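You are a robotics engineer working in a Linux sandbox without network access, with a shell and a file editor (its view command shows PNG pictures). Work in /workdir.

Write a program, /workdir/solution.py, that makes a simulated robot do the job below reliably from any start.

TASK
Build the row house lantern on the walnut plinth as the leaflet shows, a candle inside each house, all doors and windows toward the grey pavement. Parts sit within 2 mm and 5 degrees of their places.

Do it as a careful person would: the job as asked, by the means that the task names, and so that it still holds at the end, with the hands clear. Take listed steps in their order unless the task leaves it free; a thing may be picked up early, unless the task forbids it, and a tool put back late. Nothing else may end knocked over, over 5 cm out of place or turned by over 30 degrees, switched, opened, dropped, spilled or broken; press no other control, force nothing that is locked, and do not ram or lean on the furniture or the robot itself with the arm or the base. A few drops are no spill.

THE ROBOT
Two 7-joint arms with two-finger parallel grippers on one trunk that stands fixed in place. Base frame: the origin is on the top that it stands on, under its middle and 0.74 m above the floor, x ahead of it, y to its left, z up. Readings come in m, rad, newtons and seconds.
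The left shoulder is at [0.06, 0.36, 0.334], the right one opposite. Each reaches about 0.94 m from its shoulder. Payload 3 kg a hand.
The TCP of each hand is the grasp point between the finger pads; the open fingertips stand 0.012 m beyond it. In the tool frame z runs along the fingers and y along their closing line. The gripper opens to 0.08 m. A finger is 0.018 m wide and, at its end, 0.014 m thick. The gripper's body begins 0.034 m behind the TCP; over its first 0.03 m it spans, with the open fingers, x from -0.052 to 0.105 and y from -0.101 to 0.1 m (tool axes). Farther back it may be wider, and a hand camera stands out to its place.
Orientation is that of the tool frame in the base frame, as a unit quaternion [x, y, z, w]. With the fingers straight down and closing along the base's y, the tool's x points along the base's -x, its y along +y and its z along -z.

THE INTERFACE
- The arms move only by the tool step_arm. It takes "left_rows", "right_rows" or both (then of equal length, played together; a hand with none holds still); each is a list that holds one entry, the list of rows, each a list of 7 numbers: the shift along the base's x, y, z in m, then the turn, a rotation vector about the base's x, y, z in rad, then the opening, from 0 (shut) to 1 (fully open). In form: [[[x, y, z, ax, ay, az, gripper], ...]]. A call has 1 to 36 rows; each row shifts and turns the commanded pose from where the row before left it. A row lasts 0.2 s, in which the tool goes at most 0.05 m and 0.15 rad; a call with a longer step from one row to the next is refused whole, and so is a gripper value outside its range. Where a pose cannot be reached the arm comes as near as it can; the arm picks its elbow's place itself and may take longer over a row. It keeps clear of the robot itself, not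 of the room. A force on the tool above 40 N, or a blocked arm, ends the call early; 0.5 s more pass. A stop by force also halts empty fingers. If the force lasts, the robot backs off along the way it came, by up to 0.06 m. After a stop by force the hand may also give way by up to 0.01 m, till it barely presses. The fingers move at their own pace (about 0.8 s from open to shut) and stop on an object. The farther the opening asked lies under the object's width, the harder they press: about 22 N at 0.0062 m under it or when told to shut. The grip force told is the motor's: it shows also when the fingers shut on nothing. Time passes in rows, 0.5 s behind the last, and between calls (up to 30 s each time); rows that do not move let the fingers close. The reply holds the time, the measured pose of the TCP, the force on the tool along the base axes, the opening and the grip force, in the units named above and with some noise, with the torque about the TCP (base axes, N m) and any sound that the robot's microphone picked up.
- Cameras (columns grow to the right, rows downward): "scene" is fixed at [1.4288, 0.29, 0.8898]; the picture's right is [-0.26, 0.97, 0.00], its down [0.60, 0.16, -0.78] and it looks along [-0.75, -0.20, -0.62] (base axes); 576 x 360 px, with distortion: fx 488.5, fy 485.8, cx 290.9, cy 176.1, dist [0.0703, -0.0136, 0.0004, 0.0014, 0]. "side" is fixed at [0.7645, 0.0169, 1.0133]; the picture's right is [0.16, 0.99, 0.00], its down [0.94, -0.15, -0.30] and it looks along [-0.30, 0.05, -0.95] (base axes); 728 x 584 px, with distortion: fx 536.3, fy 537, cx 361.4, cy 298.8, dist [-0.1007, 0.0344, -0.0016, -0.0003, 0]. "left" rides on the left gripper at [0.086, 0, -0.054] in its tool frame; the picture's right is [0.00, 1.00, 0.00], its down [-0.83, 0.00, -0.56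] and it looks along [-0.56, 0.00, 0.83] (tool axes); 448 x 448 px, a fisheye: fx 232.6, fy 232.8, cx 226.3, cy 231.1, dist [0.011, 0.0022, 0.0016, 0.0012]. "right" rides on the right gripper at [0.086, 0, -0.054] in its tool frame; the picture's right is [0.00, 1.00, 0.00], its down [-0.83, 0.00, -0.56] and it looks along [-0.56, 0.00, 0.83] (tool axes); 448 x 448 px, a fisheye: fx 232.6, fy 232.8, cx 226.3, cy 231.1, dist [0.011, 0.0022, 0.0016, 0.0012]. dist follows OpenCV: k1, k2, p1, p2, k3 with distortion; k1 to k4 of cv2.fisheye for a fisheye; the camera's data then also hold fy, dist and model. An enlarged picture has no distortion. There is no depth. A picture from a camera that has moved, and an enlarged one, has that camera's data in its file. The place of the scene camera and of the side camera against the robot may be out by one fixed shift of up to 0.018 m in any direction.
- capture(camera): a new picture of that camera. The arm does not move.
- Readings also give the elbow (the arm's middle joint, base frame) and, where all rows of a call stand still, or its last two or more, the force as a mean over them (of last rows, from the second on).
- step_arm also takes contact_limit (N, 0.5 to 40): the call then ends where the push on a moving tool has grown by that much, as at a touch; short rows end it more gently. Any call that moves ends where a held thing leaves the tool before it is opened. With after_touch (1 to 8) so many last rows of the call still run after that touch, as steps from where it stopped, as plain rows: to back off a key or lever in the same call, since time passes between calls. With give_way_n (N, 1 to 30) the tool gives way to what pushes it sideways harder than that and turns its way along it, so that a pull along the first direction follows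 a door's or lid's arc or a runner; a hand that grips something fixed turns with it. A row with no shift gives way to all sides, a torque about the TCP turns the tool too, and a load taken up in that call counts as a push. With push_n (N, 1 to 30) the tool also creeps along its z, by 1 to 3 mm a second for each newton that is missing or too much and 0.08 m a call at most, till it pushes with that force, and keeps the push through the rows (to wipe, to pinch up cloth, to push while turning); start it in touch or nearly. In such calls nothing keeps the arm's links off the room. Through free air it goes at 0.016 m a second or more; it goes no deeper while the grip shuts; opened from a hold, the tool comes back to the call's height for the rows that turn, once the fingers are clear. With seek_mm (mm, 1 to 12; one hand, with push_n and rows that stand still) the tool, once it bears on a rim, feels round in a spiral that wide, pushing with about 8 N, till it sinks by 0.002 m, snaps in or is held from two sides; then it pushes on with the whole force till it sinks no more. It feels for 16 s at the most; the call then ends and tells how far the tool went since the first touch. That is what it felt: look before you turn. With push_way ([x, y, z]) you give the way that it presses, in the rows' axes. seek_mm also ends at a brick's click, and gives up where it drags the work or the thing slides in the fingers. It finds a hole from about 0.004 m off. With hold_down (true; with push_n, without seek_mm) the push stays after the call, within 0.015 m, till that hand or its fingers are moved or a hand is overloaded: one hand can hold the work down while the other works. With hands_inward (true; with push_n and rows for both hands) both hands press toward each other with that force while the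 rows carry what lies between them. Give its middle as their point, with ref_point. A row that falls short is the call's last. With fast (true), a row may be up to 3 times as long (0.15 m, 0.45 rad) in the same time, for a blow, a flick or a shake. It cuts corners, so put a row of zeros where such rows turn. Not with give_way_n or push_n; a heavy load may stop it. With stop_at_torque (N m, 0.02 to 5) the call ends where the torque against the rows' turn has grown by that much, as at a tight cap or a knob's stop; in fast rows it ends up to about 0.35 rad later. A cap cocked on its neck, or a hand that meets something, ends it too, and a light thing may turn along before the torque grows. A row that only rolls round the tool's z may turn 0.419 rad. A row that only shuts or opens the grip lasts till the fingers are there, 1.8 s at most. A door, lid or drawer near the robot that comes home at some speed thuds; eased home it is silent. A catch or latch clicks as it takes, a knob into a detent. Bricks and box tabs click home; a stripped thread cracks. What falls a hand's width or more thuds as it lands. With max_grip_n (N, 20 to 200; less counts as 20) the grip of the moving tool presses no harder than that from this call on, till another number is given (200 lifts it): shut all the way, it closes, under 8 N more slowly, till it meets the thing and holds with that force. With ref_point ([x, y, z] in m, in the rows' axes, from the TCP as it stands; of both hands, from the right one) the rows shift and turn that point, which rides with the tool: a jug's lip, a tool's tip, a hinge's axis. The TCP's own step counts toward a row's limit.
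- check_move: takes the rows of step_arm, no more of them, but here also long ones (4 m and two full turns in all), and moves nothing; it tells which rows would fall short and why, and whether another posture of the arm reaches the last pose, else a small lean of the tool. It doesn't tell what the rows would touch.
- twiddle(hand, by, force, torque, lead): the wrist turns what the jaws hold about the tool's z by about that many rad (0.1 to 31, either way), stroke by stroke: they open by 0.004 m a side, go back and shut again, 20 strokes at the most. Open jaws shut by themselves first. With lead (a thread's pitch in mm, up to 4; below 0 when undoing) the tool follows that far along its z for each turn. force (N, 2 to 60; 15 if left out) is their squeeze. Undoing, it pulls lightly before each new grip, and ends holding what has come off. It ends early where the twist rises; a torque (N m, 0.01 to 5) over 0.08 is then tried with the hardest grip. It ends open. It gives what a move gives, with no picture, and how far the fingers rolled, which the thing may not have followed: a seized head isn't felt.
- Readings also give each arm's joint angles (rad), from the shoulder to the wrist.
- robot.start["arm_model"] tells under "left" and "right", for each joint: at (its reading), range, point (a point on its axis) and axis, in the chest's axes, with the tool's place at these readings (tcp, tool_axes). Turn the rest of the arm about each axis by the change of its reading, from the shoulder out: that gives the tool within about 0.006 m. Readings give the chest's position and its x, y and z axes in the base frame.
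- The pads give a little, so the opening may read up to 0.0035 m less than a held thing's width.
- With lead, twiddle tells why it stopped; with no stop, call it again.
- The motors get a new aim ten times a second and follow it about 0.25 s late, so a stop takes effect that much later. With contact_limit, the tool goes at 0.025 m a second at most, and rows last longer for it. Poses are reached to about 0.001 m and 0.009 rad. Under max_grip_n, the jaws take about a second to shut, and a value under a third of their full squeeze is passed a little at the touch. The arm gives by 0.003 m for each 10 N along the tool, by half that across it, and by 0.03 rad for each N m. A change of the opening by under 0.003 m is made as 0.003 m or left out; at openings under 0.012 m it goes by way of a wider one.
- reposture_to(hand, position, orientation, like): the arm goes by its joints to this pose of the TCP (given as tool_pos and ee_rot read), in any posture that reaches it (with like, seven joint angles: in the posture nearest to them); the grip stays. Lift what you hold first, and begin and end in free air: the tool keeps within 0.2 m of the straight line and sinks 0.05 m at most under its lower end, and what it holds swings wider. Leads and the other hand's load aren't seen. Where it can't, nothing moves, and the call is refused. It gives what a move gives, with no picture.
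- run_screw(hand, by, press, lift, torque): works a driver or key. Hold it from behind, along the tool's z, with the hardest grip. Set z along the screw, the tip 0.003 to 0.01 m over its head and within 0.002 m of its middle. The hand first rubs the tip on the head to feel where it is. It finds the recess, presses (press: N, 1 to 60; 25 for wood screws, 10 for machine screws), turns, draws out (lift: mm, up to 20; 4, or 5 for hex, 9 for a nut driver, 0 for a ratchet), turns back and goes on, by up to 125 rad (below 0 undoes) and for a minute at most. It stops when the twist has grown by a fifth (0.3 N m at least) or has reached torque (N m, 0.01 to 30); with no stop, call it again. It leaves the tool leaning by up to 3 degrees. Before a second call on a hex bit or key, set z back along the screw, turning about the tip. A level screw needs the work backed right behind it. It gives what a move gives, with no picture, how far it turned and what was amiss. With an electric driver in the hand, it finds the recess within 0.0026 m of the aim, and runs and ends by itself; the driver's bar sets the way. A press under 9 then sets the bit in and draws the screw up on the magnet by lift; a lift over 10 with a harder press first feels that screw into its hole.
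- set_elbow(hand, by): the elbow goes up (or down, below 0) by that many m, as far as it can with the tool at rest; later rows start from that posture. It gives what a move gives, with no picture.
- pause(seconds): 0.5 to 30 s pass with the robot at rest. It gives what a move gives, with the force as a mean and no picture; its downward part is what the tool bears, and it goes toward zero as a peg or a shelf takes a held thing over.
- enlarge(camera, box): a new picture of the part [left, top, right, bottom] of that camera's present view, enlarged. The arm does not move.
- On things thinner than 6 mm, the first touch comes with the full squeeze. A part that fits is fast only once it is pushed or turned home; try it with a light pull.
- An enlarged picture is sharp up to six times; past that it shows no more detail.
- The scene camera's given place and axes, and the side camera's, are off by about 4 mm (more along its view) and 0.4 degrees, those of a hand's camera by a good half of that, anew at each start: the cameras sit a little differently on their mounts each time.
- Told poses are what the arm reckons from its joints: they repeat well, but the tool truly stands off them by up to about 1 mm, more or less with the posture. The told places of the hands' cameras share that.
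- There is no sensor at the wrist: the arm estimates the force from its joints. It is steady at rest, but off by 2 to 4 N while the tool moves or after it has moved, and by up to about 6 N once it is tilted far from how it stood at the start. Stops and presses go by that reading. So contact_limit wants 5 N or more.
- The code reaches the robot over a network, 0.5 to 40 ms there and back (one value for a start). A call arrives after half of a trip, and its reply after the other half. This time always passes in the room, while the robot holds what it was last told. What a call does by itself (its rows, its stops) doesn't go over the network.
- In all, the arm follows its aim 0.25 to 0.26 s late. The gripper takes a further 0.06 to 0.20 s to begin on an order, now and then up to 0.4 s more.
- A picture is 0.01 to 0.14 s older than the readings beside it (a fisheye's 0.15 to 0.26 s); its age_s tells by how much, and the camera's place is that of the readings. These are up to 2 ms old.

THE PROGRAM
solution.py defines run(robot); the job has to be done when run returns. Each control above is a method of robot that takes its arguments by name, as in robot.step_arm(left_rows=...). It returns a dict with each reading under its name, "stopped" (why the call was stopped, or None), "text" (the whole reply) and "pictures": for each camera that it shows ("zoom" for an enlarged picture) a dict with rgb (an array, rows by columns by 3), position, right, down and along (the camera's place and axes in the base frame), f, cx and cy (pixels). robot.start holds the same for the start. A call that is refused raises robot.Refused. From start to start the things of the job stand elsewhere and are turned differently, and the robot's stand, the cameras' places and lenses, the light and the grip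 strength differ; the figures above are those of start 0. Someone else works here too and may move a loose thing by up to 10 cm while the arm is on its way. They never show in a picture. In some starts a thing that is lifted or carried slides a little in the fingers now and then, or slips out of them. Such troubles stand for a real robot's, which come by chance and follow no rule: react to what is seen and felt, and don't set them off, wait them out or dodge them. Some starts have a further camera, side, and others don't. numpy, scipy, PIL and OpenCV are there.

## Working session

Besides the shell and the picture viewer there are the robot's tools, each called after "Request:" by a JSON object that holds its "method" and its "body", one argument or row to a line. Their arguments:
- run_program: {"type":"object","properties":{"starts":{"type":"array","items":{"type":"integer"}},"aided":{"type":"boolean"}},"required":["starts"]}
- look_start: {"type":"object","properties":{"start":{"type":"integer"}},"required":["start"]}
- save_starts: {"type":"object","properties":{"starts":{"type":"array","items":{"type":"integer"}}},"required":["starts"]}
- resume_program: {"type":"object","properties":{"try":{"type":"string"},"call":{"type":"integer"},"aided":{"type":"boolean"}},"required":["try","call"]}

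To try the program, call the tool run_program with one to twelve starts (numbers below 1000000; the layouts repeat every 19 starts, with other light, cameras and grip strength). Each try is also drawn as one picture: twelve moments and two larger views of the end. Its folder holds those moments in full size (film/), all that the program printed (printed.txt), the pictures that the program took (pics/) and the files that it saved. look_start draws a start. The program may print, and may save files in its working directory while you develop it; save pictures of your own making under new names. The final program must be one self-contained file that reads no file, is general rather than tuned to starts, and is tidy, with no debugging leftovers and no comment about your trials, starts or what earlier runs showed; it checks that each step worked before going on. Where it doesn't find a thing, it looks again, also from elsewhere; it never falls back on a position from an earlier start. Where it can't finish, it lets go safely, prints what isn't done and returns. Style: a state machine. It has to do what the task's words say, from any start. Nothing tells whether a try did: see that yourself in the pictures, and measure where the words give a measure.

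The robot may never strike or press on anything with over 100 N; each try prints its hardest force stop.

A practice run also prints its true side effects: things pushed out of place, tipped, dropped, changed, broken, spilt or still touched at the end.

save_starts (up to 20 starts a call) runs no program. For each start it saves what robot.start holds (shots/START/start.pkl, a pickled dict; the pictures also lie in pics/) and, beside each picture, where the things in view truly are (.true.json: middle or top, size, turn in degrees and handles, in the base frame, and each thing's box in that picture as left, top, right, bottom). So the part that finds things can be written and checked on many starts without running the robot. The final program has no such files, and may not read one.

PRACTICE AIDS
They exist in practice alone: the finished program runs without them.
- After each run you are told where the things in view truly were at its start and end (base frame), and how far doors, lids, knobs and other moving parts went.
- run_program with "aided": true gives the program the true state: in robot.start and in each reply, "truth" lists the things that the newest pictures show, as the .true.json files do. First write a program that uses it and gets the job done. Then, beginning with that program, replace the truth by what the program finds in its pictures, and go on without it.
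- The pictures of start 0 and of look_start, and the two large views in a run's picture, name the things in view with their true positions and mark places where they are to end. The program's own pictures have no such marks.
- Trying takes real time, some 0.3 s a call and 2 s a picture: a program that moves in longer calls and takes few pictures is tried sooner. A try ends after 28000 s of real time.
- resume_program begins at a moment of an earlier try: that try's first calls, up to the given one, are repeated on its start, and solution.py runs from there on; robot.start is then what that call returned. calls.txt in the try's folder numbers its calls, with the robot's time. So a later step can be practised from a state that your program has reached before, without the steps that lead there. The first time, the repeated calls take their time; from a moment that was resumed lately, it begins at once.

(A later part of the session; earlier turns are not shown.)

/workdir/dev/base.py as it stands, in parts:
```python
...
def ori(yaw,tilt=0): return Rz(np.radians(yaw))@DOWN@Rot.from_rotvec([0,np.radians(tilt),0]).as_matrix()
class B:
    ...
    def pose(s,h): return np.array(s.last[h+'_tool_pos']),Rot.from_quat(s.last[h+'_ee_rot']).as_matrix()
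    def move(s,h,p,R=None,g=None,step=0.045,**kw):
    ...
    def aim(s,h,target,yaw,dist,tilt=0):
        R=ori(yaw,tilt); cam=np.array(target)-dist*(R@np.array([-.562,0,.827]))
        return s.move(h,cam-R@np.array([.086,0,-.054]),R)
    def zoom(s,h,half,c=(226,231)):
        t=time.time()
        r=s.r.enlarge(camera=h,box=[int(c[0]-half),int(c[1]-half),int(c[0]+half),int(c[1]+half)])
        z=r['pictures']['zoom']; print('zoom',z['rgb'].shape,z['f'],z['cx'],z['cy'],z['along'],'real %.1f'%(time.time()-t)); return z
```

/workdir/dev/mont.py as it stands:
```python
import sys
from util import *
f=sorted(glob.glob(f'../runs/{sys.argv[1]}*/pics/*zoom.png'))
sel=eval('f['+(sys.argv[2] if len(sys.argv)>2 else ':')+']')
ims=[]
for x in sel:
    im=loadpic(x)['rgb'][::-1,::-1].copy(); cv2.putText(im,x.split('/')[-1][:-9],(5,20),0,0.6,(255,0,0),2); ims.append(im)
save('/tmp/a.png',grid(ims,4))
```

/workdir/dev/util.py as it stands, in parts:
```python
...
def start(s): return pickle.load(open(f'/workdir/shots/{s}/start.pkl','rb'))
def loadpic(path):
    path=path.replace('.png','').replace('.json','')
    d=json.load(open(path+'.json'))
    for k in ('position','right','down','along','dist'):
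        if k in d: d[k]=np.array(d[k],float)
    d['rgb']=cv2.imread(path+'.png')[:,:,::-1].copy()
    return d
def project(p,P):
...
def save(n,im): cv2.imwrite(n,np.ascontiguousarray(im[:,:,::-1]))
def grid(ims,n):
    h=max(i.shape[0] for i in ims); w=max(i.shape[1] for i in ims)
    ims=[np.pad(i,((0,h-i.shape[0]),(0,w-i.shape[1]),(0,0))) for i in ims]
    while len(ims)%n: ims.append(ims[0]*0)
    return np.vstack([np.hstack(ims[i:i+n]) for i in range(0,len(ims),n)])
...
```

View /tmp/a.png

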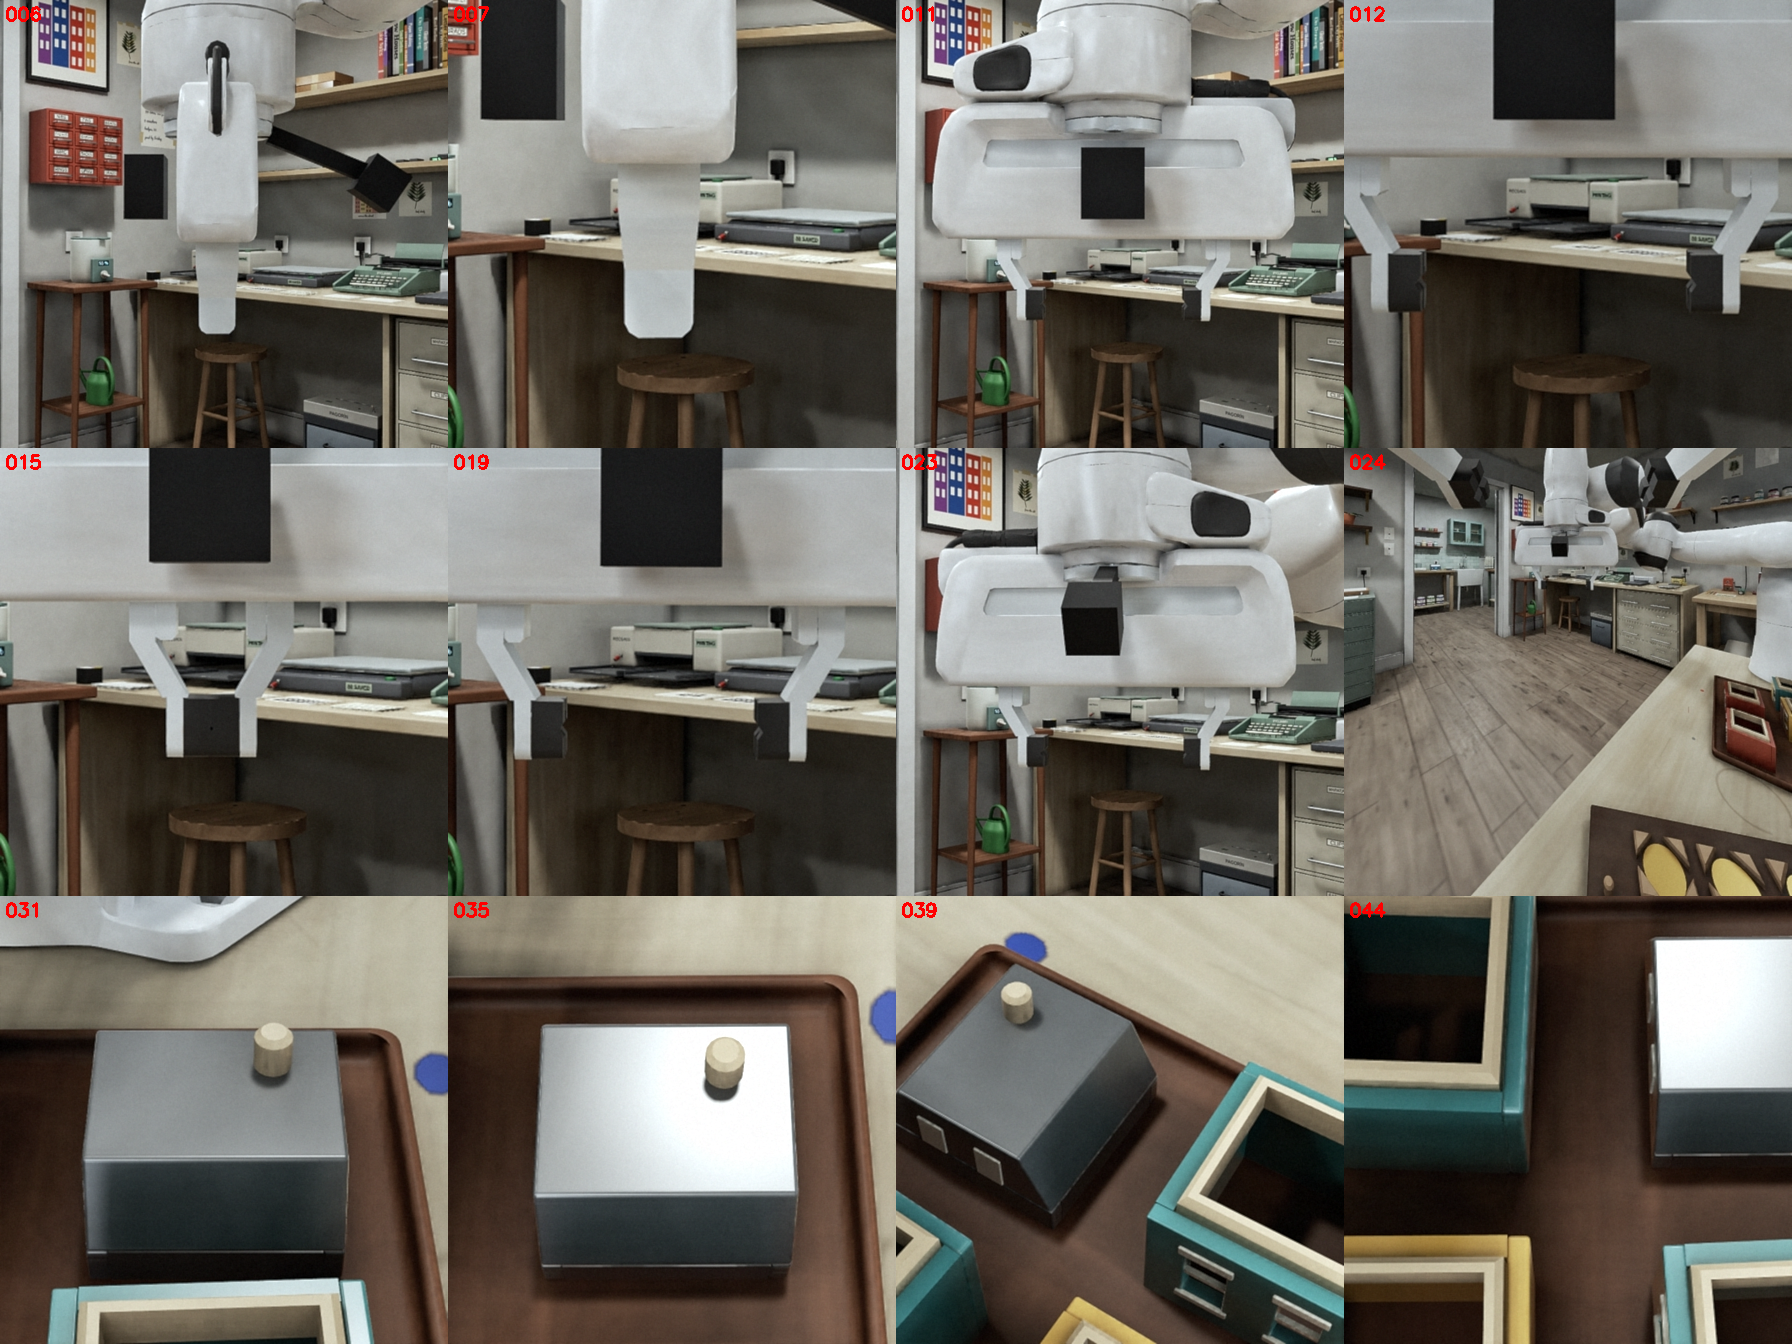

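```bash
cd /workdir
cd dev; cat > kin0.py <<'EOF'
from util import *
from scipy.spatial.transform import Rotation as Rot
import re
st=start(0)
def fk(h,q):
    m=st['arm_model'][h]; R=np.eye(3); t=np.array(st['chest position']); P=[];A=[]
    for i in range(7):
        p=np.array(m['point'][i]); a=np.array(m['axis'][i]); a=a/np.linalg.norm(a)
        P.append(R@p+t);A.append(R@a)
        r=Rot.from_rotvec(a*(q[i]-m['at'][i])).as_matrix()
        t=t+R@(p-r@p); R=R@r
    return R@m['tcp']+t,R@np.array(m['tool_axes']).T,np.array(P),np.array(A)
def follow(h,q,p1,R1):
    p0,R0,_,_=fk(h,q); w=Rot.from_matrix(R1@R0.T).as_rotvec(); q=q.copy()
    for s in np.linspace(0,1,40)[1:]:
        for it in range(2):
            p,R,P,A=fk(h,q); J=np.vstack([np.cross(A,p-P).T,A.T])
            e=np.r_[p0+s*(p1-p0)-p,Rot.from_matrix(Rot.from_rotvec(w*s).as_matrix()@R0@R.T).as_rotvec()]
            q+=np.linalg.pinv(J)@e
    return q
if __name__=='__main__':
  for run in ('004','005'):
    q={h:np.array(st[h+'_joint angles']) for h in('left','right')}
    for l in open(f'../runs/{run}_start0/printed.txt'):
        if not l.startswith('move'): continue
        h=l.split()[1]; q1=np.array(eval(re.findall(r'\[[^\]]*\]',l)[-2]))
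        p,R,_,_=fk(h,q1); qq=follow(h,q[h],p,R)
        tgt=np.array(re.findall(r'\[([^\]]*)\]',l)[0].split(),float)+np.array(re.findall(r'\[([^\]]*)\]',l)[1].split(),float)/1e3
        print(h[0],np.round(q1,2),'dq',np.round(qq-q1,2)[[0,2,4]],'fk %.1f'%(1e3*np.linalg.norm(p-tgt))); q[h]=q1
EOF
python3 kin0.py
```

```text
r [ 0.04  0.01 -0.02  2.14 -0.    0.99  0.02] dq [ 0. -0.  0.] fk 0.6
l [ 0.2  -0.2   0.14  2.39  0.03  0.96  0.33] dq [ 0. -0. -0.] fk 0.5
l [ 0.59  0.58  0.4   1.73 -0.62  1.4  -0.5 ] dq [-0.  0. -0.] fk 0.6
l [ 0.6   0.41  0.46  2.   -0.56  1.32 -0.39] dq [-0.  0. -0.] fk 0.7
l [ 0.61  0.78  0.33  1.38 -0.66  1.49 -0.64] dq [-0.  0. -0.] fk 1.9
l [ 0.18  0.12  0.32  2.15 -0.05  0.87 -0.26] dq [-0.  0. -0.] fk 0.7
l [ 0.3   0.72  0.22  1.45 -0.28  1.57 -0.17] dq [ 0. -0.  0.] fk 0.3
l [ 0.4   1.09  0.19  0.83 -0.29  1.82 -0.19] dq [-0.  0. -0.] fk 0.4
l [ 0.22  0.64  0.19  1.64 -0.3   1.45 -0.22] dq [-0.  0. -0.] fk 0.7
l [ 0.23  0.53  0.21  1.84 -0.29  1.38 -0.17] dq [-0.  0. -0.] fk 0.4
l [ 0.08  0.27  0.28  2.29 -0.13  0.6  -0.3 ] dq [ 0. -0.  0.] fk 0.6
l [ 0.16  0.47  0.26  2.   -0.18  0.71 -0.21] dq [ 0. -0.  0.] fk 0.6
l [-0.1   0.15  0.4   2.12 -0.07  0.88 -1.24] dq [ 0. -0.  0.] fk 0.9
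l [-0.4   0.65  0.41  1.77  0.15  0.8  -1.74] dq [ 0.03 -0.03  0.03] fk 0.9
l [-0.51  0.44  0.47  2.08  0.24  0.69 -1.83] dq [ 0. -0.  0.] fk 0.8
l [-0.21  0.86  0.39  1.44  0.07  0.88 -1.56] dq [ 0. -0.  0.] fk 0.4
l [-0.14 -0.14  0.16  2.32  0.03  0.96  0.  ] dq [-0.01  0.01  0.  ] fk 0.7
r [ 0.31 -0.5   0.13  2.65  0.07  0.99 -0.44] dq [ 0. -0. -0.] fk 0.3
r [ 0.58  0.48  0.18  2.09 -0.22  0.23  0.11] dq [ 0.01 -0.01  0.01] fk 0.8
r [ 0.39  0.52  0.24  2.06 -0.18  0.23 -0.07] dq [ 0. -0.  0.] fk 0.7
r [-0.07 -0.24  0.64  2.38  0.17  0.97 -1.94] dq [-0.  0.  0.] fk 1.0
r [ 0.35  0.86  0.54  1.38 -0.48  1.03 -1.41] dq [ 0. -0.  0.] fk 0.7
r [ 0.12  1.07  0.65  1.15 -0.25  1.15 -1.78] dq [-0.    0.01 -0.01] fk 0.7
r [-0.13 -0.73  0.72  2.68  0.52  1.11 -2.27] dq [-0.01  0.01  0.01] fk 0.4
r [-0.35 -0.04  0.69  2.67  0.47  0.77 -2.52] dq [ 0.01 -0.01 -0.  ] fk 0.7
r [-0.36 -0.24  0.59  2.86  0.57  0.8  -2.74] dq [-0.01  0.01  0.  ] fk 0.3
r [-0.16 -0.47  1.3   2.92  0.64  0.48 -1.97] dq [ 0.01 -0.01 -0.02] fk 0.4
r [-0.15 -0.82  1.68  2.83  0.53  0.64 -1.55] dq [0. 0. 0.] fk 0.5
r [ 0.17 -1.69  1.78  3.03  1.31  1.31 -2.15] dq [ 0.01 -0.41 -0.74] fk 0.3
r [ 0.19 -1.72  1.78  3.03  1.32  1.36 -2.16] dq [-0.01 -0.01 -0.02] fk 0.5
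r [ 0.21 -1.72  1.76  3.03  1.29  1.38 -2.14] dq [0. 0. 0.] fk 0.3
r [ 0.12  0.16  0.07  2.08 -0.01  0.9   0.2 ] dq [ 0. -0.  0.] fk 0.7
l [ 0.08  0.04  0.13  2.1  -0.01  1.   -1.37] dq [ 0. -0.  0.] fk 0.8
l [ 0.06  0.2   0.26  1.99  1.14  0.98 -1.96] dq [-0.  0. -0.] fk 1.5
r [ 0.02  0.16  0.18  2.09 -0.04  0.9  -1.35] dq [-0.  0. -0.] fk 0.5
r [ 0.01  0.16  0.18  2.09 -0.03  0.9  -1.35] dq [ 0. -0.  0.] fk 0.6
r [ 0.02  0.16  0.18  2.09 -0.04  0.89 -1.35] dq [-0.  0. -0.] fk 0.9
r [-1.02  1.53  1.81  1.97 -1.43  1.77 -3.64] dq [ 0.81 -1.4   1.35] fk 0.5
r [-0.97  1.72  1.92  1.98 -1.57  1.95 -3.64] dq [-0.06 -0.11  0.14] fk 0.2
l [ 0.32  0.05  0.37  1.97 -0.02  1.12 -0.87] dq [-0.  0. -0.] fk 0.9
l [ 0.55  0.1   0.59  2.05 -0.06  1.01 -1.05] dq [ 0. -0.  0.] fk 0.7
l [ 0.67  0.19  0.68  2.46  0.03  0.43 -0.9 ] dq [-0.  0. -0.] fk 0.4
l [ 0.94  0.32  0.56  2.13 -0.37  0.91 -0.47] dq [ 0. -0.  0.] fk 0.6
l [ 0.59  0.1   0.63  2.18 -0.07  0.87 -1.71] dq [ 0.01 -0.01  0.  ] fk 0.7
l [ 0.66  0.24  0.66  2.16 -0.21  0.81 -1.76] dq [ 0. -0.  0.] fk 0.5
l [ 0.66  0.1   0.56  2.18 -0.07  0.87 -0.96] dq [ 0. -0.  0.] fk 1.5
l [ 0.86  0.3   0.58  2.   -0.39  1.1  -0.57] dq [ 0.01 -0.01  0.  ] fk 0.6
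```

```bash
cd /workdir; cat dev/base.py > solution.py; cat >> solution.py <<'EOF'
import pickle,re
def run(robot):
    b=B(robot)
    # park right arm pointing away
    t=time.time()
    a=np.radians(-110)
    b.last=robot.reposture_to(hand='right',position=[0.06+0.4*np.cos(a),-0.36+0.4*np.sin(a),0.42],orientation=list(Rot.from_matrix(ori(-110)).as_quat()),like=[a,-0.3,0,2.1,0,1.2,0])
    print(b.last['text'][:900],time.time()-t)
    b.move('left',[0.5,0.1,0.35],ori(-45))
    out=[]
    def check(h,wps):
        p,R=b.pose(h); rows=[]
        for p1,R1 in wps:
            rows.append(list(np.array(p1)-p)+list(Rot.from_matrix(R1@R.T).as_rotvec())+[1]); p,R=np.array(p1),R1
        t=time.time(); r=robot.check_move(**{h+'_rows':[rows]}); 
        out.append((h,b.last['left_joint angles'],b.last['right_joint angles'],wps,r['text']))
        return r['text']+' %.1fs'%(time.time()-t)
    for yaw in (-135,-90,-45,0,45):
        b.move('left',[0.33,-0.12,0.25],ori(yaw))
        for az in (20,45,70,90):
            d=np.array([np.cos(np.radians(az)),np.sin(np.radians(az)),0])
            for z in (0.04,0.16):
                p0=np.array([0.06,-0.36,z])
                print(yaw,az,z,check('left',[(p0+d*0.26,ori(yaw)),(p0+d*0.05,ori(yaw))]))
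    pickle.dump(out,open('/workdir/dev/probe1.pkl' if False else 'probe1.pkl','wb'))
EOF
```

```text
(no output)
```

Request:
{"method": "run_program", "body": {
  "starts": [0]
}}

```text
start 0: the program ran to its end; ended at 18 s after 47 calls; force stops 0; side effects: none; picture: runs/006_start0/film.png
truly, at the start (base frame, m): walnut plinth middle [0.474, -0.014, 0.013], turned 170.0 degrees; battery candle middle [0.521, 0.21, 0.021], turned 43.0 degrees; red ground floor piece middle [0.288, -0.226, 0.029], turned 53.0 degrees; red upper floor piece middle [0.337, -0.159, 0.026], turned 52.0 degrees; gable roof piece middle [0.634, 0.097, 0.023], turned 46.0 degrees; battery candle middle [0.488, 0.301, 0.016], turned -175.0 degrees; teal ground floor piece middle [0.174, -0.244, 0.029], turned 51.0 degrees; teal upper floor piece middle [0.209, -0.064, 0.026], turned 50.0 degrees; teal upper floor piece middle [0.16, -0.13, 0.026], turned 55.0 degrees; flat roof piece middle [0.273, -0.112, 0.017], turned 52.0 degrees; chimney pot middle [0.572, 0.218, 0.016], turned -72.0 degrees; battery candle middle [0.717, 0.259, 0.021], turned 103.0 degrees; yellow ground floor piece middle [0.224, -0.178, 0.029], turned 53.0 degrees; yellow upper floor piece middle [0.578, 0.153, 0.026], turned 47.0 degrees; mansard roof piece middle [0.11, -0.197, 0.023], turned 53.0 degrees; chimney pot middle [0.782, 0.168, 0.011], turned -162.0 degrees
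truly, at the end (base frame, m): walnut plinth middle [0.474, -0.014, 0.013], turned 170.0 degrees; battery candle middle [0.521, 0.21, 0.021], turned 43.0 degrees; red ground floor piece middle [0.288, -0.226, 0.029], turned 53.0 degrees; red upper floor piece middle [0.337, -0.159, 0.026], turned 52.0 degrees; gable roof piece middle [0.634, 0.097, 0.023], turned 46.0 degrees; battery candle middle [0.488, 0.301, 0.016], turned -175.0 degrees; teal ground floor piece middle [0.174, -0.244, 0.029], turned 51.0 degrees; teal upper floor piece middle [0.209, -0.064, 0.026], turned 50.0 degrees; teal upper floor piece middle [0.16, -0.13, 0.026], turned 55.0 degrees; flat roof piece middle [0.273, -0.112, 0.017], turned 52.0 degrees; chimney pot middle [0.572, 0.218, 0.016], turned -72.0 degrees; battery candle middle [0.717, 0.259, 0.021], turned 103.0 degrees; yellow ground floor piece middle [0.224, -0.178, 0.029], turned 53.0 degrees; yellow upper floor piece middle [0.578, 0.153, 0.026], turned 47.0 degrees; mansard roof piece middle [0.11, -0.197, 0.023], turned 53.0 degrees; chimney pot middle [0.782, 0.168, 0.011], turned -162.0 degrees
 0.0 rad; no clear posture reaches the last pose from here) 0.2s
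0 45 0.16 left hand would fall short: row 2 (row 2: the arm would meet the other arm; short by 0.119 m and 0.0 rad; no clear posture reaches the last pose from here) 0.2s
0 70 0.04 left hand would fall short: row 2 (row 2: the arm would meet the robot's body; short by 0.154 m and 0.0 rad; no clear posture reaches the last pose from here) 0.2s
0 70 0.16 left hand would fall short: row 2 (row 2: the arm would meet the other arm; short by 0.117 m and 0.0 rad; no clear posture reaches the last pose from here) 0.2s
0 90 0.04 left hand would fall short: row 1, 2 (row 1: the arm would meet the robot's body; short by 0.012 m and 0.0 rad; no clear posture reaches the last pose from here) 0.2s
0 90 0.16 left hand would fall short: row 2 (row 2: the arm would meet the other arm; short by 0.139 m and 0.0 rad; no clear posture reaches the last pose from here) 0.2s
move left [ 0.33 -0.12  0.25] err [ 0.   0.3 -0.2] [ 0.32  0.13 -0.33] None t 17.3 real 1.0 [] [0.745, 0.112, 0.319, 2.159, -0.045, 0.881, 1.869] [-1.5, -1.1, -0.6]
45 20 0.04 left hand would fall short: row 2 (row 2: the arm would meet the robot's body; short by 0.151 m and 0.0 rad; no clear posture reaches the last pose from here) 0.7s
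45 20 0.16 left hand would fall short: row 2 (row 2: the arm would meet the other arm; short by 0.155 m and 0.0 rad; no clear posture reaches the last pose from here) 0.2s
45 45 0.04 left hand would fall short: row 2 (row 2: the arm would meet the robot's body; short by 0.165 m and 0.0 rad; no clear posture reaches the last pose from here) 0.2s
45 45 0.16 left hand would fall short: row 2 (row 2: the arm would meet the other arm; short by 0.126 m and 0.0 rad; no clear posture reaches the last pose from here) 0.2s
45 70 0.04 left hand would fall short: row 2 (row 2: the arm would meet the robot's body; short by 0.151 m and 0.0 rad; no clear posture reaches the last pose from here) 0.2s
45 70 0.16 left hand would fall short: row 2 (row 2: the arm would meet the other arm; short by 0.133 m and 0.0 rad; no clear posture reaches the last pose from here) 0.2s
45 90 0.04 left hand would fall short: row 1, 2 (row 1: the arm would meet the robot's body; short by 0.075 m and 0.0 rad; no clear posture reaches the last pose from here) 0.2s
45 90 0.16 left hand would fall short: row 1, 2 (row 1: joint 1, 7 at its end (1 is at the shoulder); short by 0.048 m and 0.0 rad; no clear posture reaches the last pose from here) 0.2s
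```

```bash
cd /workdir; ls runs/006*; cut -c1-230 runs/006*/printed.txt | sed 's/left hand would fall short: //' | grep -v '^[a-z_ ]*: \[' 
```

```text
calls.txt
film
film.png
pics
printed.txt
probe1.pkl
solution.py
time: 4.3
left_finger_gap: 0.0801
left_grasp_force: 0.0
right_finger_gap: 0.0801
right_grasp_force: 0.0
move left [0.5  0.1  0.35] err [-0.4 -0.3 -0.4] [ 0.17 -0.19 -0.03] None t 6.2 real 1.1 [] [0.295, -0.126, 0.232, 2.166, 0.03, 1.098, -0.276] [-0.3, 0.2, -0.8]
move left [ 0.33 -0.12  0.25] err [0.7 0.2 0.3] [ 0.26 -0.02 -0.08] None t 9.2 real 1.9 [] [0.586, 0.119, 0.48, 2.159, -0.075, 0.881, -1.246] [0.0, 0.6, -0.6]
-135 20 0.04 row 2 (row 2: the arm would meet the robot's body; short by 0.108 m and 0.0 rad; no clear posture reaches the last pose from here) 0.2s
-135 20 0.16 row 2 (row 2: the arm would meet the other arm; short by 0.118 m and 0.0 rad; no clear posture reaches the last pose from here) 0.2s
-135 45 0.04 row 2 (row 2: the arm would meet the robot's body; short by 0.108 m and 0.0 rad; no clear posture reaches the last pose from here) 0.2s
-135 45 0.16 row 2 (row 2: the arm would meet the other arm; short by 0.117 m and 0.0 rad; no clear posture reaches the last pose from here) 0.2s
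-135 70 0.04 row 2 (row 2: the arm would meet the robot's body; short by 0.108 m and 0.0 rad; no clear posture reaches the last pose from here) 0.3s
-135 70 0.16 row 2 (row 2: the arm would meet the other arm; short by 0.113 m and 0.0 rad; no clear posture reaches the last pose from here) 0.2s
-135 90 0.04 row 1, 2 (row 1: the arm would meet the robot's body; short by 0.035 m and 0.0 rad; no clear posture reaches the last pose from here) 0.3s
-135 90 0.16 row 2 (row 2: the arm would meet the other arm; short by 0.101 m and 0.0 rad; no clear posture reaches the last pose from here) 0.2s
move left [ 0.33 -0.12  0.25] err [0.  0.2 0.2] [0.   0.   0.16] None t 11.2 real 1.0 [] [0.628, 0.115, 0.436, 2.161, -0.063, 0.878, -0.464] [0.7, -0.1, -0.2]
-90 20 0.04 row 2 (row 2: the arm would meet the robot's body; short by 0.151 m and 0.0 rad; no clear posture reaches the last pose from here) 0.2s
-90 20 0.16 row 2 (row 2: the arm would meet the other arm; short by 0.118 m and 0.0 rad; no clear posture reaches the last pose from here) 0.4s
-90 45 0.04 row 2 (row 2: the arm would meet the robot's body; short by 0.118 m and 0.0 rad; no clear posture reaches the last pose from here) 0.2s
-90 45 0.16 row 2 (row 2: the arm would meet the other arm; short by 0.117 m and 0.0 rad; no clear posture reaches the last pose from here) 0.2s
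-90 70 0.04 row 2 (row 2: the arm would meet the robot's body; short by 0.109 m and 0.0 rad; no clear posture reaches the last pose from here) 0.3s
-90 70 0.16 row 2 (row 2: the arm would meet the other arm; short by 0.112 m and 0.0 rad; no clear posture reaches the last pose from here) 0.2s
-90 90 0.04 row 2 (row 2: the arm would meet the robot's body; short by 0.105 m and 0.0 rad; no clear posture reaches the last pose from here) 0.2s
-90 90 0.16 row 2 (row 2: the arm would meet the other arm; short by 0.1 m and 0.0 rad; no clear posture reaches the last pose from here) 0.2s
move left [ 0.33 -0.12  0.25] err [ 0.4  0.5 -0.2] [-0.11  0.04 -0.03] None t 13.2 real 1.0 [] [0.667, 0.112, 0.396, 2.162, -0.054, 0.874, 0.311] [-1.4, 0.8, -0.6]
-45 20 0.04 row 2 (row 2: the arm would meet the robot's body; short by 0.147 m and 0.0 rad; no clear posture reaches the last pose from here) 0.2s
-45 20 0.16 row 2 (row 2: the arm would meet the other arm; short by 0.121 m and 0.0 rad; no clear posture reaches the last pose from here) 0.2s
-45 45 0.04 row 2 (row 2: the arm would meet the robot's body; short by 0.16 m and 0.0 rad; no clear posture reaches the last pose from here) 0.2s
-45 45 0.16 row 2 (row 2: the arm would meet the other arm; short by 0.119 m and 0.0 rad; no clear posture reaches the last pose from here) 0.2s
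-45 70 0.04 row 2 (row 2: the arm would meet the robot's body; short by 0.146 m and 0.0 rad; no clear posture reaches the last pose from here) 0.2s
-45 70 0.16 row 2 (row 2: the arm would meet the other arm; short by 0.126 m and 0.0 rad; no clear posture reaches the last pose from here) 0.2s
-45 90 0.04 row 1, 2 (row 1: the arm would meet the robot's body; short by 0.023 m and 0.0 rad; no clear posture reaches the last pose from here) 0.3s
-45 90 0.16 row 2 (row 2: the arm would meet the other arm; short by 0.122 m and 0.0 rad; no clear posture reaches the last pose from here) 0.2s
move left [ 0.33 -0.12  0.25] err [-0.3  0.3 -0.2] [-0.11  0.    0.23] None t 15.3 real 1.0 [] [0.707, 0.11, 0.358, 2.166, -0.049, 0.871, 1.096] [0.1, -0.2, 0.9]
0 20 0.04 row 2 (row 2: the arm would meet the robot's body; short by 0.159 m and 0.0 rad; no clear posture reaches the last pose from here) 0.2s
0 20 0.16 row 2 (row 2: the arm would meet the other arm; short by 0.122 m and 0.0 rad; no clear posture reaches the last pose from here) 0.2s
0 45 0.04 row 2 (row 2: the arm would meet the robot's body; short by 0.119 m and 0.0 rad; no clear posture reaches the last pose from here) 0.2s
0 45 0.16 row 2 (row 2: the arm would meet the other arm; short by 0.119 m and 0.0 rad; no clear posture reaches the last pose from here) 0.2s
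0 70 0.04 row 2 (row 2: the arm would meet the robot's body; short by 0.154 m and 0.0 rad; no clear posture reaches the last pose from here) 0.2s
0 70 0.16 row 2 (row 2: the arm would meet the other arm; short by 0.117 m and 0.0 rad; no clear posture reaches the last pose from here) 0.2s
0 90 0.04 row 1, 2 (row 1: the arm would meet the robot's body; short by 0.012 m and 0.0 rad; no clear posture reaches the last pose from here) 0.2s
0 90 0.16 row 2 (row 2: the arm would meet the other arm; short by 0.139 m and 0.0 rad; no clear posture reaches the last pose from here) 0.2s
move left [ 0.33 -0.12  0.25] err [ 0.   0.3 -0.2] [ 0.32  0.13 -0.33] None t 17.3 real 1.0 [] [0.745, 0.112, 0.319, 2.159, -0.045, 0.881, 1.869] [-1.5, -1.1, -0.6]
45 20 0.04 row 2 (row 2: the arm would meet the robot's body; short by 0.151 m and 0.0 rad; no clear posture reaches the last pose from here) 0.7s
45 20 0.16 row 2 (row 2: the arm would meet the other arm; short by 0.155 m and 0.0 rad; no clear posture reaches the last pose from here) 0.2s
45 45 0.04 row 2 (row 2: the arm would meet the robot's body; short by 0.165 m and 0.0 rad; no clear posture reaches the last pose from here) 0.2s
45 45 0.16 row 2 (row 2: the arm would meet the other arm; short by 0.126 m and 0.0 rad; no clear posture reaches the last pose from here) 0.2s
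45 70 0.04 row 2 (row 2: the arm would meet the robot's body; short by 0.151 m and 0.0 rad; no clear posture reaches the last pose from here) 0.2s
45 70 0.16 row 2 (row 2: the arm would meet the other arm; short by 0.133 m and 0.0 rad; no clear posture reaches the last pose from here) 0.2s
45 90 0.04 row 1, 2 (row 1: the arm would meet the robot's body; short by 0.075 m and 0.0 rad; no clear posture reaches the last pose from here) 0.2s
45 90 0.16 row 1, 2 (row 1: joint 1, 7 at its end (1 is at the shoulder); short by 0.048 m and 0.0 rad; no clear posture reaches the last pose from here) 0.2s
```

```bash
cd /workdir
cat dev/base.py > solution.py; cat >> solution.py <<'EOF'
def run(robot):
    b=B(robot)
    def obl(h,P,yaw,half=60,d=0.2,t=0):
        b.aim(h,P,yaw,d,t); robot.pause(seconds=0.7); b.zoom(h,half)
    P=np.array([0.474,-0.014,0.016])
    b.move('left',[0.55,0.35,0.33])
    for yaw,t in ((-30,0),(30,20),(90,0),(150,10)):
        obl('right',P,yaw,125,0.25,t)
    b.move('right',[0.5,-0.2,0.33],ori(40))
    a=np.radians(-110)
    b.last=robot.reposture_to(hand='right',position=[0.06+0.4*np.cos(a),-0.36+0.4*np.sin(a),0.42],orientation=list(Rot.from_matrix(ori(-110)).as_quat()),like=[a,-0.3,0,2.1,0,1.2,0])
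    b.move('left',[0.5,0.05,0.33],ori(30))
    for yaw,t in ((40,10),(-10,0),(-55,20),(-100,0),(-145,10),(-190,0),(-225,10)):
        obl('left',P,yaw,125,0.25,t)
        b.zoom('left',60)
    b.move('left',[0.35,-0.12,0.3],ori(-217))
    obl('left',[0.288,-0.226,0.03],-217,50,0.22,-25)
    obl('left',[0.337,-0.159,0.03],-217,50,0.22,-25)
    obl('left',[0.273,-0.112,0.015],-217,50,0.2,10)
    b.move('left',[0.35,-0.12,0.25],ori(-127))
    obl('left',[0.273,-0.112,0.015],-127,50,0.2,-25)
    obl('left',[0.23,-0.17,0.005],-127,150,0.33,10)
    b.move('left',[0.35,-0.1,0.3],ori(-90))
    obl('left',[0.11,-0.197,0.02],-100,40,0.3,0)
    b.move('left',[0.55,0.2,0.3],ori(-45))
    obl('left',[0.64,0.21,0.005],-43,150,0.3,34)
    obl('left',[0.64,0.21,0.005],-43,150,0.3,0)
    b.move('left',[0.55,0.3,0.3],ori(-90))
    obl('left',[0.635,0.335,0.03],-100,50,0.22,-35)
    obl('left',[0.635,0.335,0.03],-100,50,0.2,20)
    obl('left',[0.488,0.301,0.015],-100,38,0.22,-30)
    b.move('left',[0.55,0.3,0.3],ori(-130))
    obl('left',[0.572,0.218,0.015],-130,38,0.2,-10)
    obl('left',[0.782,0.168,0.011],-130,38,0.2,-10)
EOF
```

```text
(no output)
```

Request:
{"method": "run_program", "body": {
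  "starts": [0]
}}

```text
start 0: the program ran to its end; ended at 104 s after 89 calls; force stops 0; side effects: none; picture: runs/007_start0/film.png
truly, at the start (base frame, m): walnut plinth middle [0.474, -0.014, 0.013], turned 170.0 degrees; battery candle middle [0.521, 0.21, 0.021], turned 43.0 degrees; red ground floor piece middle [0.288, -0.226, 0.029], turned 53.0 degrees; red upper floor piece middle [0.337, -0.159, 0.026], turned 52.0 degrees; gable roof piece middle [0.634, 0.097, 0.023], turned 46.0 degrees; battery candle middle [0.488, 0.301, 0.016], turned -175.0 degrees; teal ground floor piece middle [0.174, -0.244, 0.029], turned 51.0 degrees; teal upper floor piece middle [0.209, -0.064, 0.026], turned 50.0 degrees; teal upper floor piece middle [0.16, -0.13, 0.026], turned 55.0 degrees; flat roof piece middle [0.273, -0.112, 0.017], turned 52.0 degrees; chimney pot middle [0.572, 0.218, 0.016], turned -72.0 degrees; battery candle middle [0.717, 0.259, 0.021], turned 103.0 degrees; yellow ground floor piece middle [0.224, -0.178, 0.029], turned 53.0 degrees; yellow upper floor piece middle [0.578, 0.153, 0.026], turned 47.0 degrees; mansard roof piece middle [0.11, -0.197, 0.023], turned 53.0 degrees; chimney pot middle [0.782, 0.168, 0.011], turned -162.0 degrees
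truly, at the end (base frame, m): walnut plinth middle [0.474, -0.014, 0.013], turned 170.0 degrees; battery candle middle [0.521, 0.21, 0.021], turned 43.0 degrees; red ground floor piece middle [0.288, -0.226, 0.029], turned 53.0 degrees; red upper floor piece middle [0.337, -0.159, 0.026], turned 52.0 degrees; gable roof piece middle [0.634, 0.097, 0.023], turned 46.0 degrees; battery candle middle [0.488, 0.301, 0.016], turned -175.0 degrees; teal ground floor piece middle [0.174, -0.244, 0.029], turned 51.0 degrees; teal upper floor piece middle [0.209, -0.064, 0.026], turned 50.0 degrees; teal upper floor piece middle [0.16, -0.13, 0.026], turned 55.0 degrees; flat roof piece middle [0.273, -0.112, 0.017], turned 52.0 degrees; chimney pot middle [0.572, 0.218, 0.016], turned -72.0 degrees; battery candle middle [0.717, 0.259, 0.021], turned 103.0 degrees; yellow ground floor piece middle [0.224, -0.178, 0.029], turned 53.0 degrees; yellow upper floor piece middle [0.578, 0.153, 0.026], turned 47.0 degrees; mansard roof piece middle [0.11, -0.197, 0.023], turned 53.0 degrees; chimney pot middle [0.782, 0.168, 0.011], turned -162.0 degrees
.23, 0.03, 0.78, 2.129, -0.023, 0.99, -0.55] [-1.1, -1.1, -1.0]
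move left [ 0.1243 -0.1157  0.2141] err [-0.24 -0.35 -0.3 ] [ 0.28 -0.51  0.02] None t 72.5 real 1.2 [] [0.454, -0.042, 0.986, 2.433, 0.038, 0.737, -0.333] [-1.2, -1.4, -0.1]
zoom (448, 448, 3) 1276.5 225.6 224.5 [-0.09   -0.5495 -0.8307] real 0.7
move left [0.55 0.2  0.3 ] err [-0.1 -1.6  0.3] [-0.19 -0.17 -0.03] None t 77.5 real 2.1 [] [-0.077, -0.066, 0.391, 2.229, 0.035, 0.97, -0.492] [-0.9, 0.8, 0.6]
move left [0.6693 0.1827 0.2121] err [-0.2   0.62  0.09] [-0.2   0.3   0.28] None t 79.2 real 1.2 [] [0.157, 0.796, 0.307, 1.187, -0.389, 1.768, -0.271] [-4.0, -2.1, -0.4]
zoom (448, 448, 3) 250.7 224.4 224.0 [-0.0014 -0.0065 -1.    ] real 0.5
move left [0.5796 0.2663 0.1991] err [1.21 1.37 0.5 ] [ 0.47 -0.06  0.08] None t 82.7 real 1.4 [] [-0.258, 0.143, 0.436, 2.278, -0.101, 0.737, -0.499] [0.1, -1.0, -1.3]
zoom (448, 448, 3) 250.7 224.4 224.0 [ 0.4137 -0.3741 -0.83  ] real 0.6
move left [0.55 0.3  0.3 ] err [-0.4 -0.5 -0.6] [-0.4   0.24 -0.4 ] None t 85.8 real 1.1 [] [-0.291, -0.133, 0.403, 2.299, 0.073, 0.97, -1.51] [-1.2, -1.3, -0.7]
move left [0.6531 0.4376 0.1132] err [ 0.4  -0.83  0.89] [ 0.23 -0.07  0.4 ] None t 88.3 real 1.5 [] [-0.552, 0.62, 0.318, 1.82, 0.422, 1.038, -2.279] [0.4, -2.5, -1.7]
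zoom (448, 448, 3) 1011.9 225.2 224.1 [-0.1544 -0.92   -0.3603] real 0.6
move left [0.6327 0.3219 0.1437] err [-0.99  1.39 -0.81] [-0.13  0.08 -0.2 ] None t 92.3 real 1.6 [] [0.159, 0.356, -0.033, 2.126, -0.525, 0.716, -1.21] [-1.4, 1.0, -1.1]
zoom (448, 448, 3) 1011.9 225.2 224.1 [-0.0455 -0.2429 -0.969 ] real 0.7
move left [0.5048 0.3961 0.107 ] err [-0.07 -0.2   0.22] [-0.04  0.11  0.05] None t 95.5 real 1.2 [] [-0.48, 0.246, 0.265, 2.416, 0.6, 0.796, -2.452] [2.6, -1.0, -0.7]
zoom (448, 448, 3) 1348.7 225.6 224.1 [-0.1549 -0.8854 -0.4384] real 0.5
move left [0.55 0.3  0.3 ] err [ 0.4 -0.6  0.5] [ 0.05 -0.1   0.05] None t 98.7 real 1.2 [] [-0.278, -0.133, 0.393, 2.299, 0.061, 0.967, -2.192] [-0.1, -1.6, 0.4]
move left [0.6011 0.2527 0.1201] err [ 0.55 -0.54 -1.52] [ 0.4   0.18 -0.04] None t 100.2 real 1.2 [] [-0.218, 0.41, 0.386, 2.143, -0.012, 0.712, -2.115] [-2.0, -0.3, 0.1]
zoom (448, 448, 3) 1348.7 225.6 224.1 [-0.4482 -0.5292 -0.7205] real 0.5
move left [0.8111 0.2027 0.1161] err [-0.65  0.16  1.08] [-0.12  0.19 -0.12] None t 103.1 real 0.9 [] [0.003, 1.073, 0.311, 0.962, -0.127, 1.223, -2.053] [-2.5, 0.1, -1.1]
zoom (448, 448, 3) 1348.7 225.6 224.1 [-0.4483 -0.5353 -0.7159] real 0.6
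```

```bash
cd /workdir/dev; cat > meas.py <<'EOF'
"""manual measuring aids: calibrate cameras from picked plinth points, draw ortho views with grids"""
from util import *
from scipy.spatial.transform import Rotation as Rot
def pics(run,only=None): 
    return {int(x.split('/')[-1][:3]):loadpic(x) for x in sorted(glob.glob(f'/workdir/runs/{run}*/pics/*zoom.png'))}
def plane_view(p,o,ex,ey,xr,yr,res=0.1,step=5):
    xs=np.arange(xr[0],xr[1],res); ys=np.arange(yr[1],yr[0],-res)
    X,Y=np.meshgrid(xs,ys)
    P=o+(X[...,None]*ex+Y[...,None]*ey)*1e-3
    uv=project(p,P).astype(np.float32)
    im=cv2.remap(p['rgb'],uv[...,0]-p.get('off',0),uv[...,1]-p.get('off',0),cv2.INTER_CUBIC)
    im=(255*(im/255.)**0.75).astype(np.uint8)
    for x in np.arange(np.ceil(xr[0]/step)*step,xr[1],step):
        u=int(round((x-xr[0])/res)); im[::6,u]=(0,255,255)
        if x%10==0: cv2.putText(im,'%d'%x,(u-8,12),0,0.4,(255,0,255),1)
    for y in np.arange(np.ceil(yr[0]/step)*step,yr[1],step):
        v=min(int(round((yr[1]-y)/res)),len(ys)-1); im[v,::6]=(0,255,255)
        if y%10==0: cv2.putText(im,'%d'%y,(0,v+4),0,0.4,(255,0,255),1)
    return im
EOF
python3 - <<'EOF'
from meas import *
p=pics('007'); print(list(p))
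ks=list(p)
ims=[]
for k in ks[18:]:
    im=p[k]['rgb'][::-1,::-1].copy(); cv2.putText(im,str(k),(5,20),0,0.6,(255,0,0),2); ims.append(im)
save('/tmp/a.png',grid(ims[:4]+ims[4:6]+ims[7:],4))
EOF
```

```text
[5, 8, 12, 15, 23, 24, 28, 29, 32, 33, 37, 38, 41, 42, 46, 47, 50, 51, 56, 60, 63, 68, 72, 76, 81, 85, 90, 94, 97, 102, 106]
```

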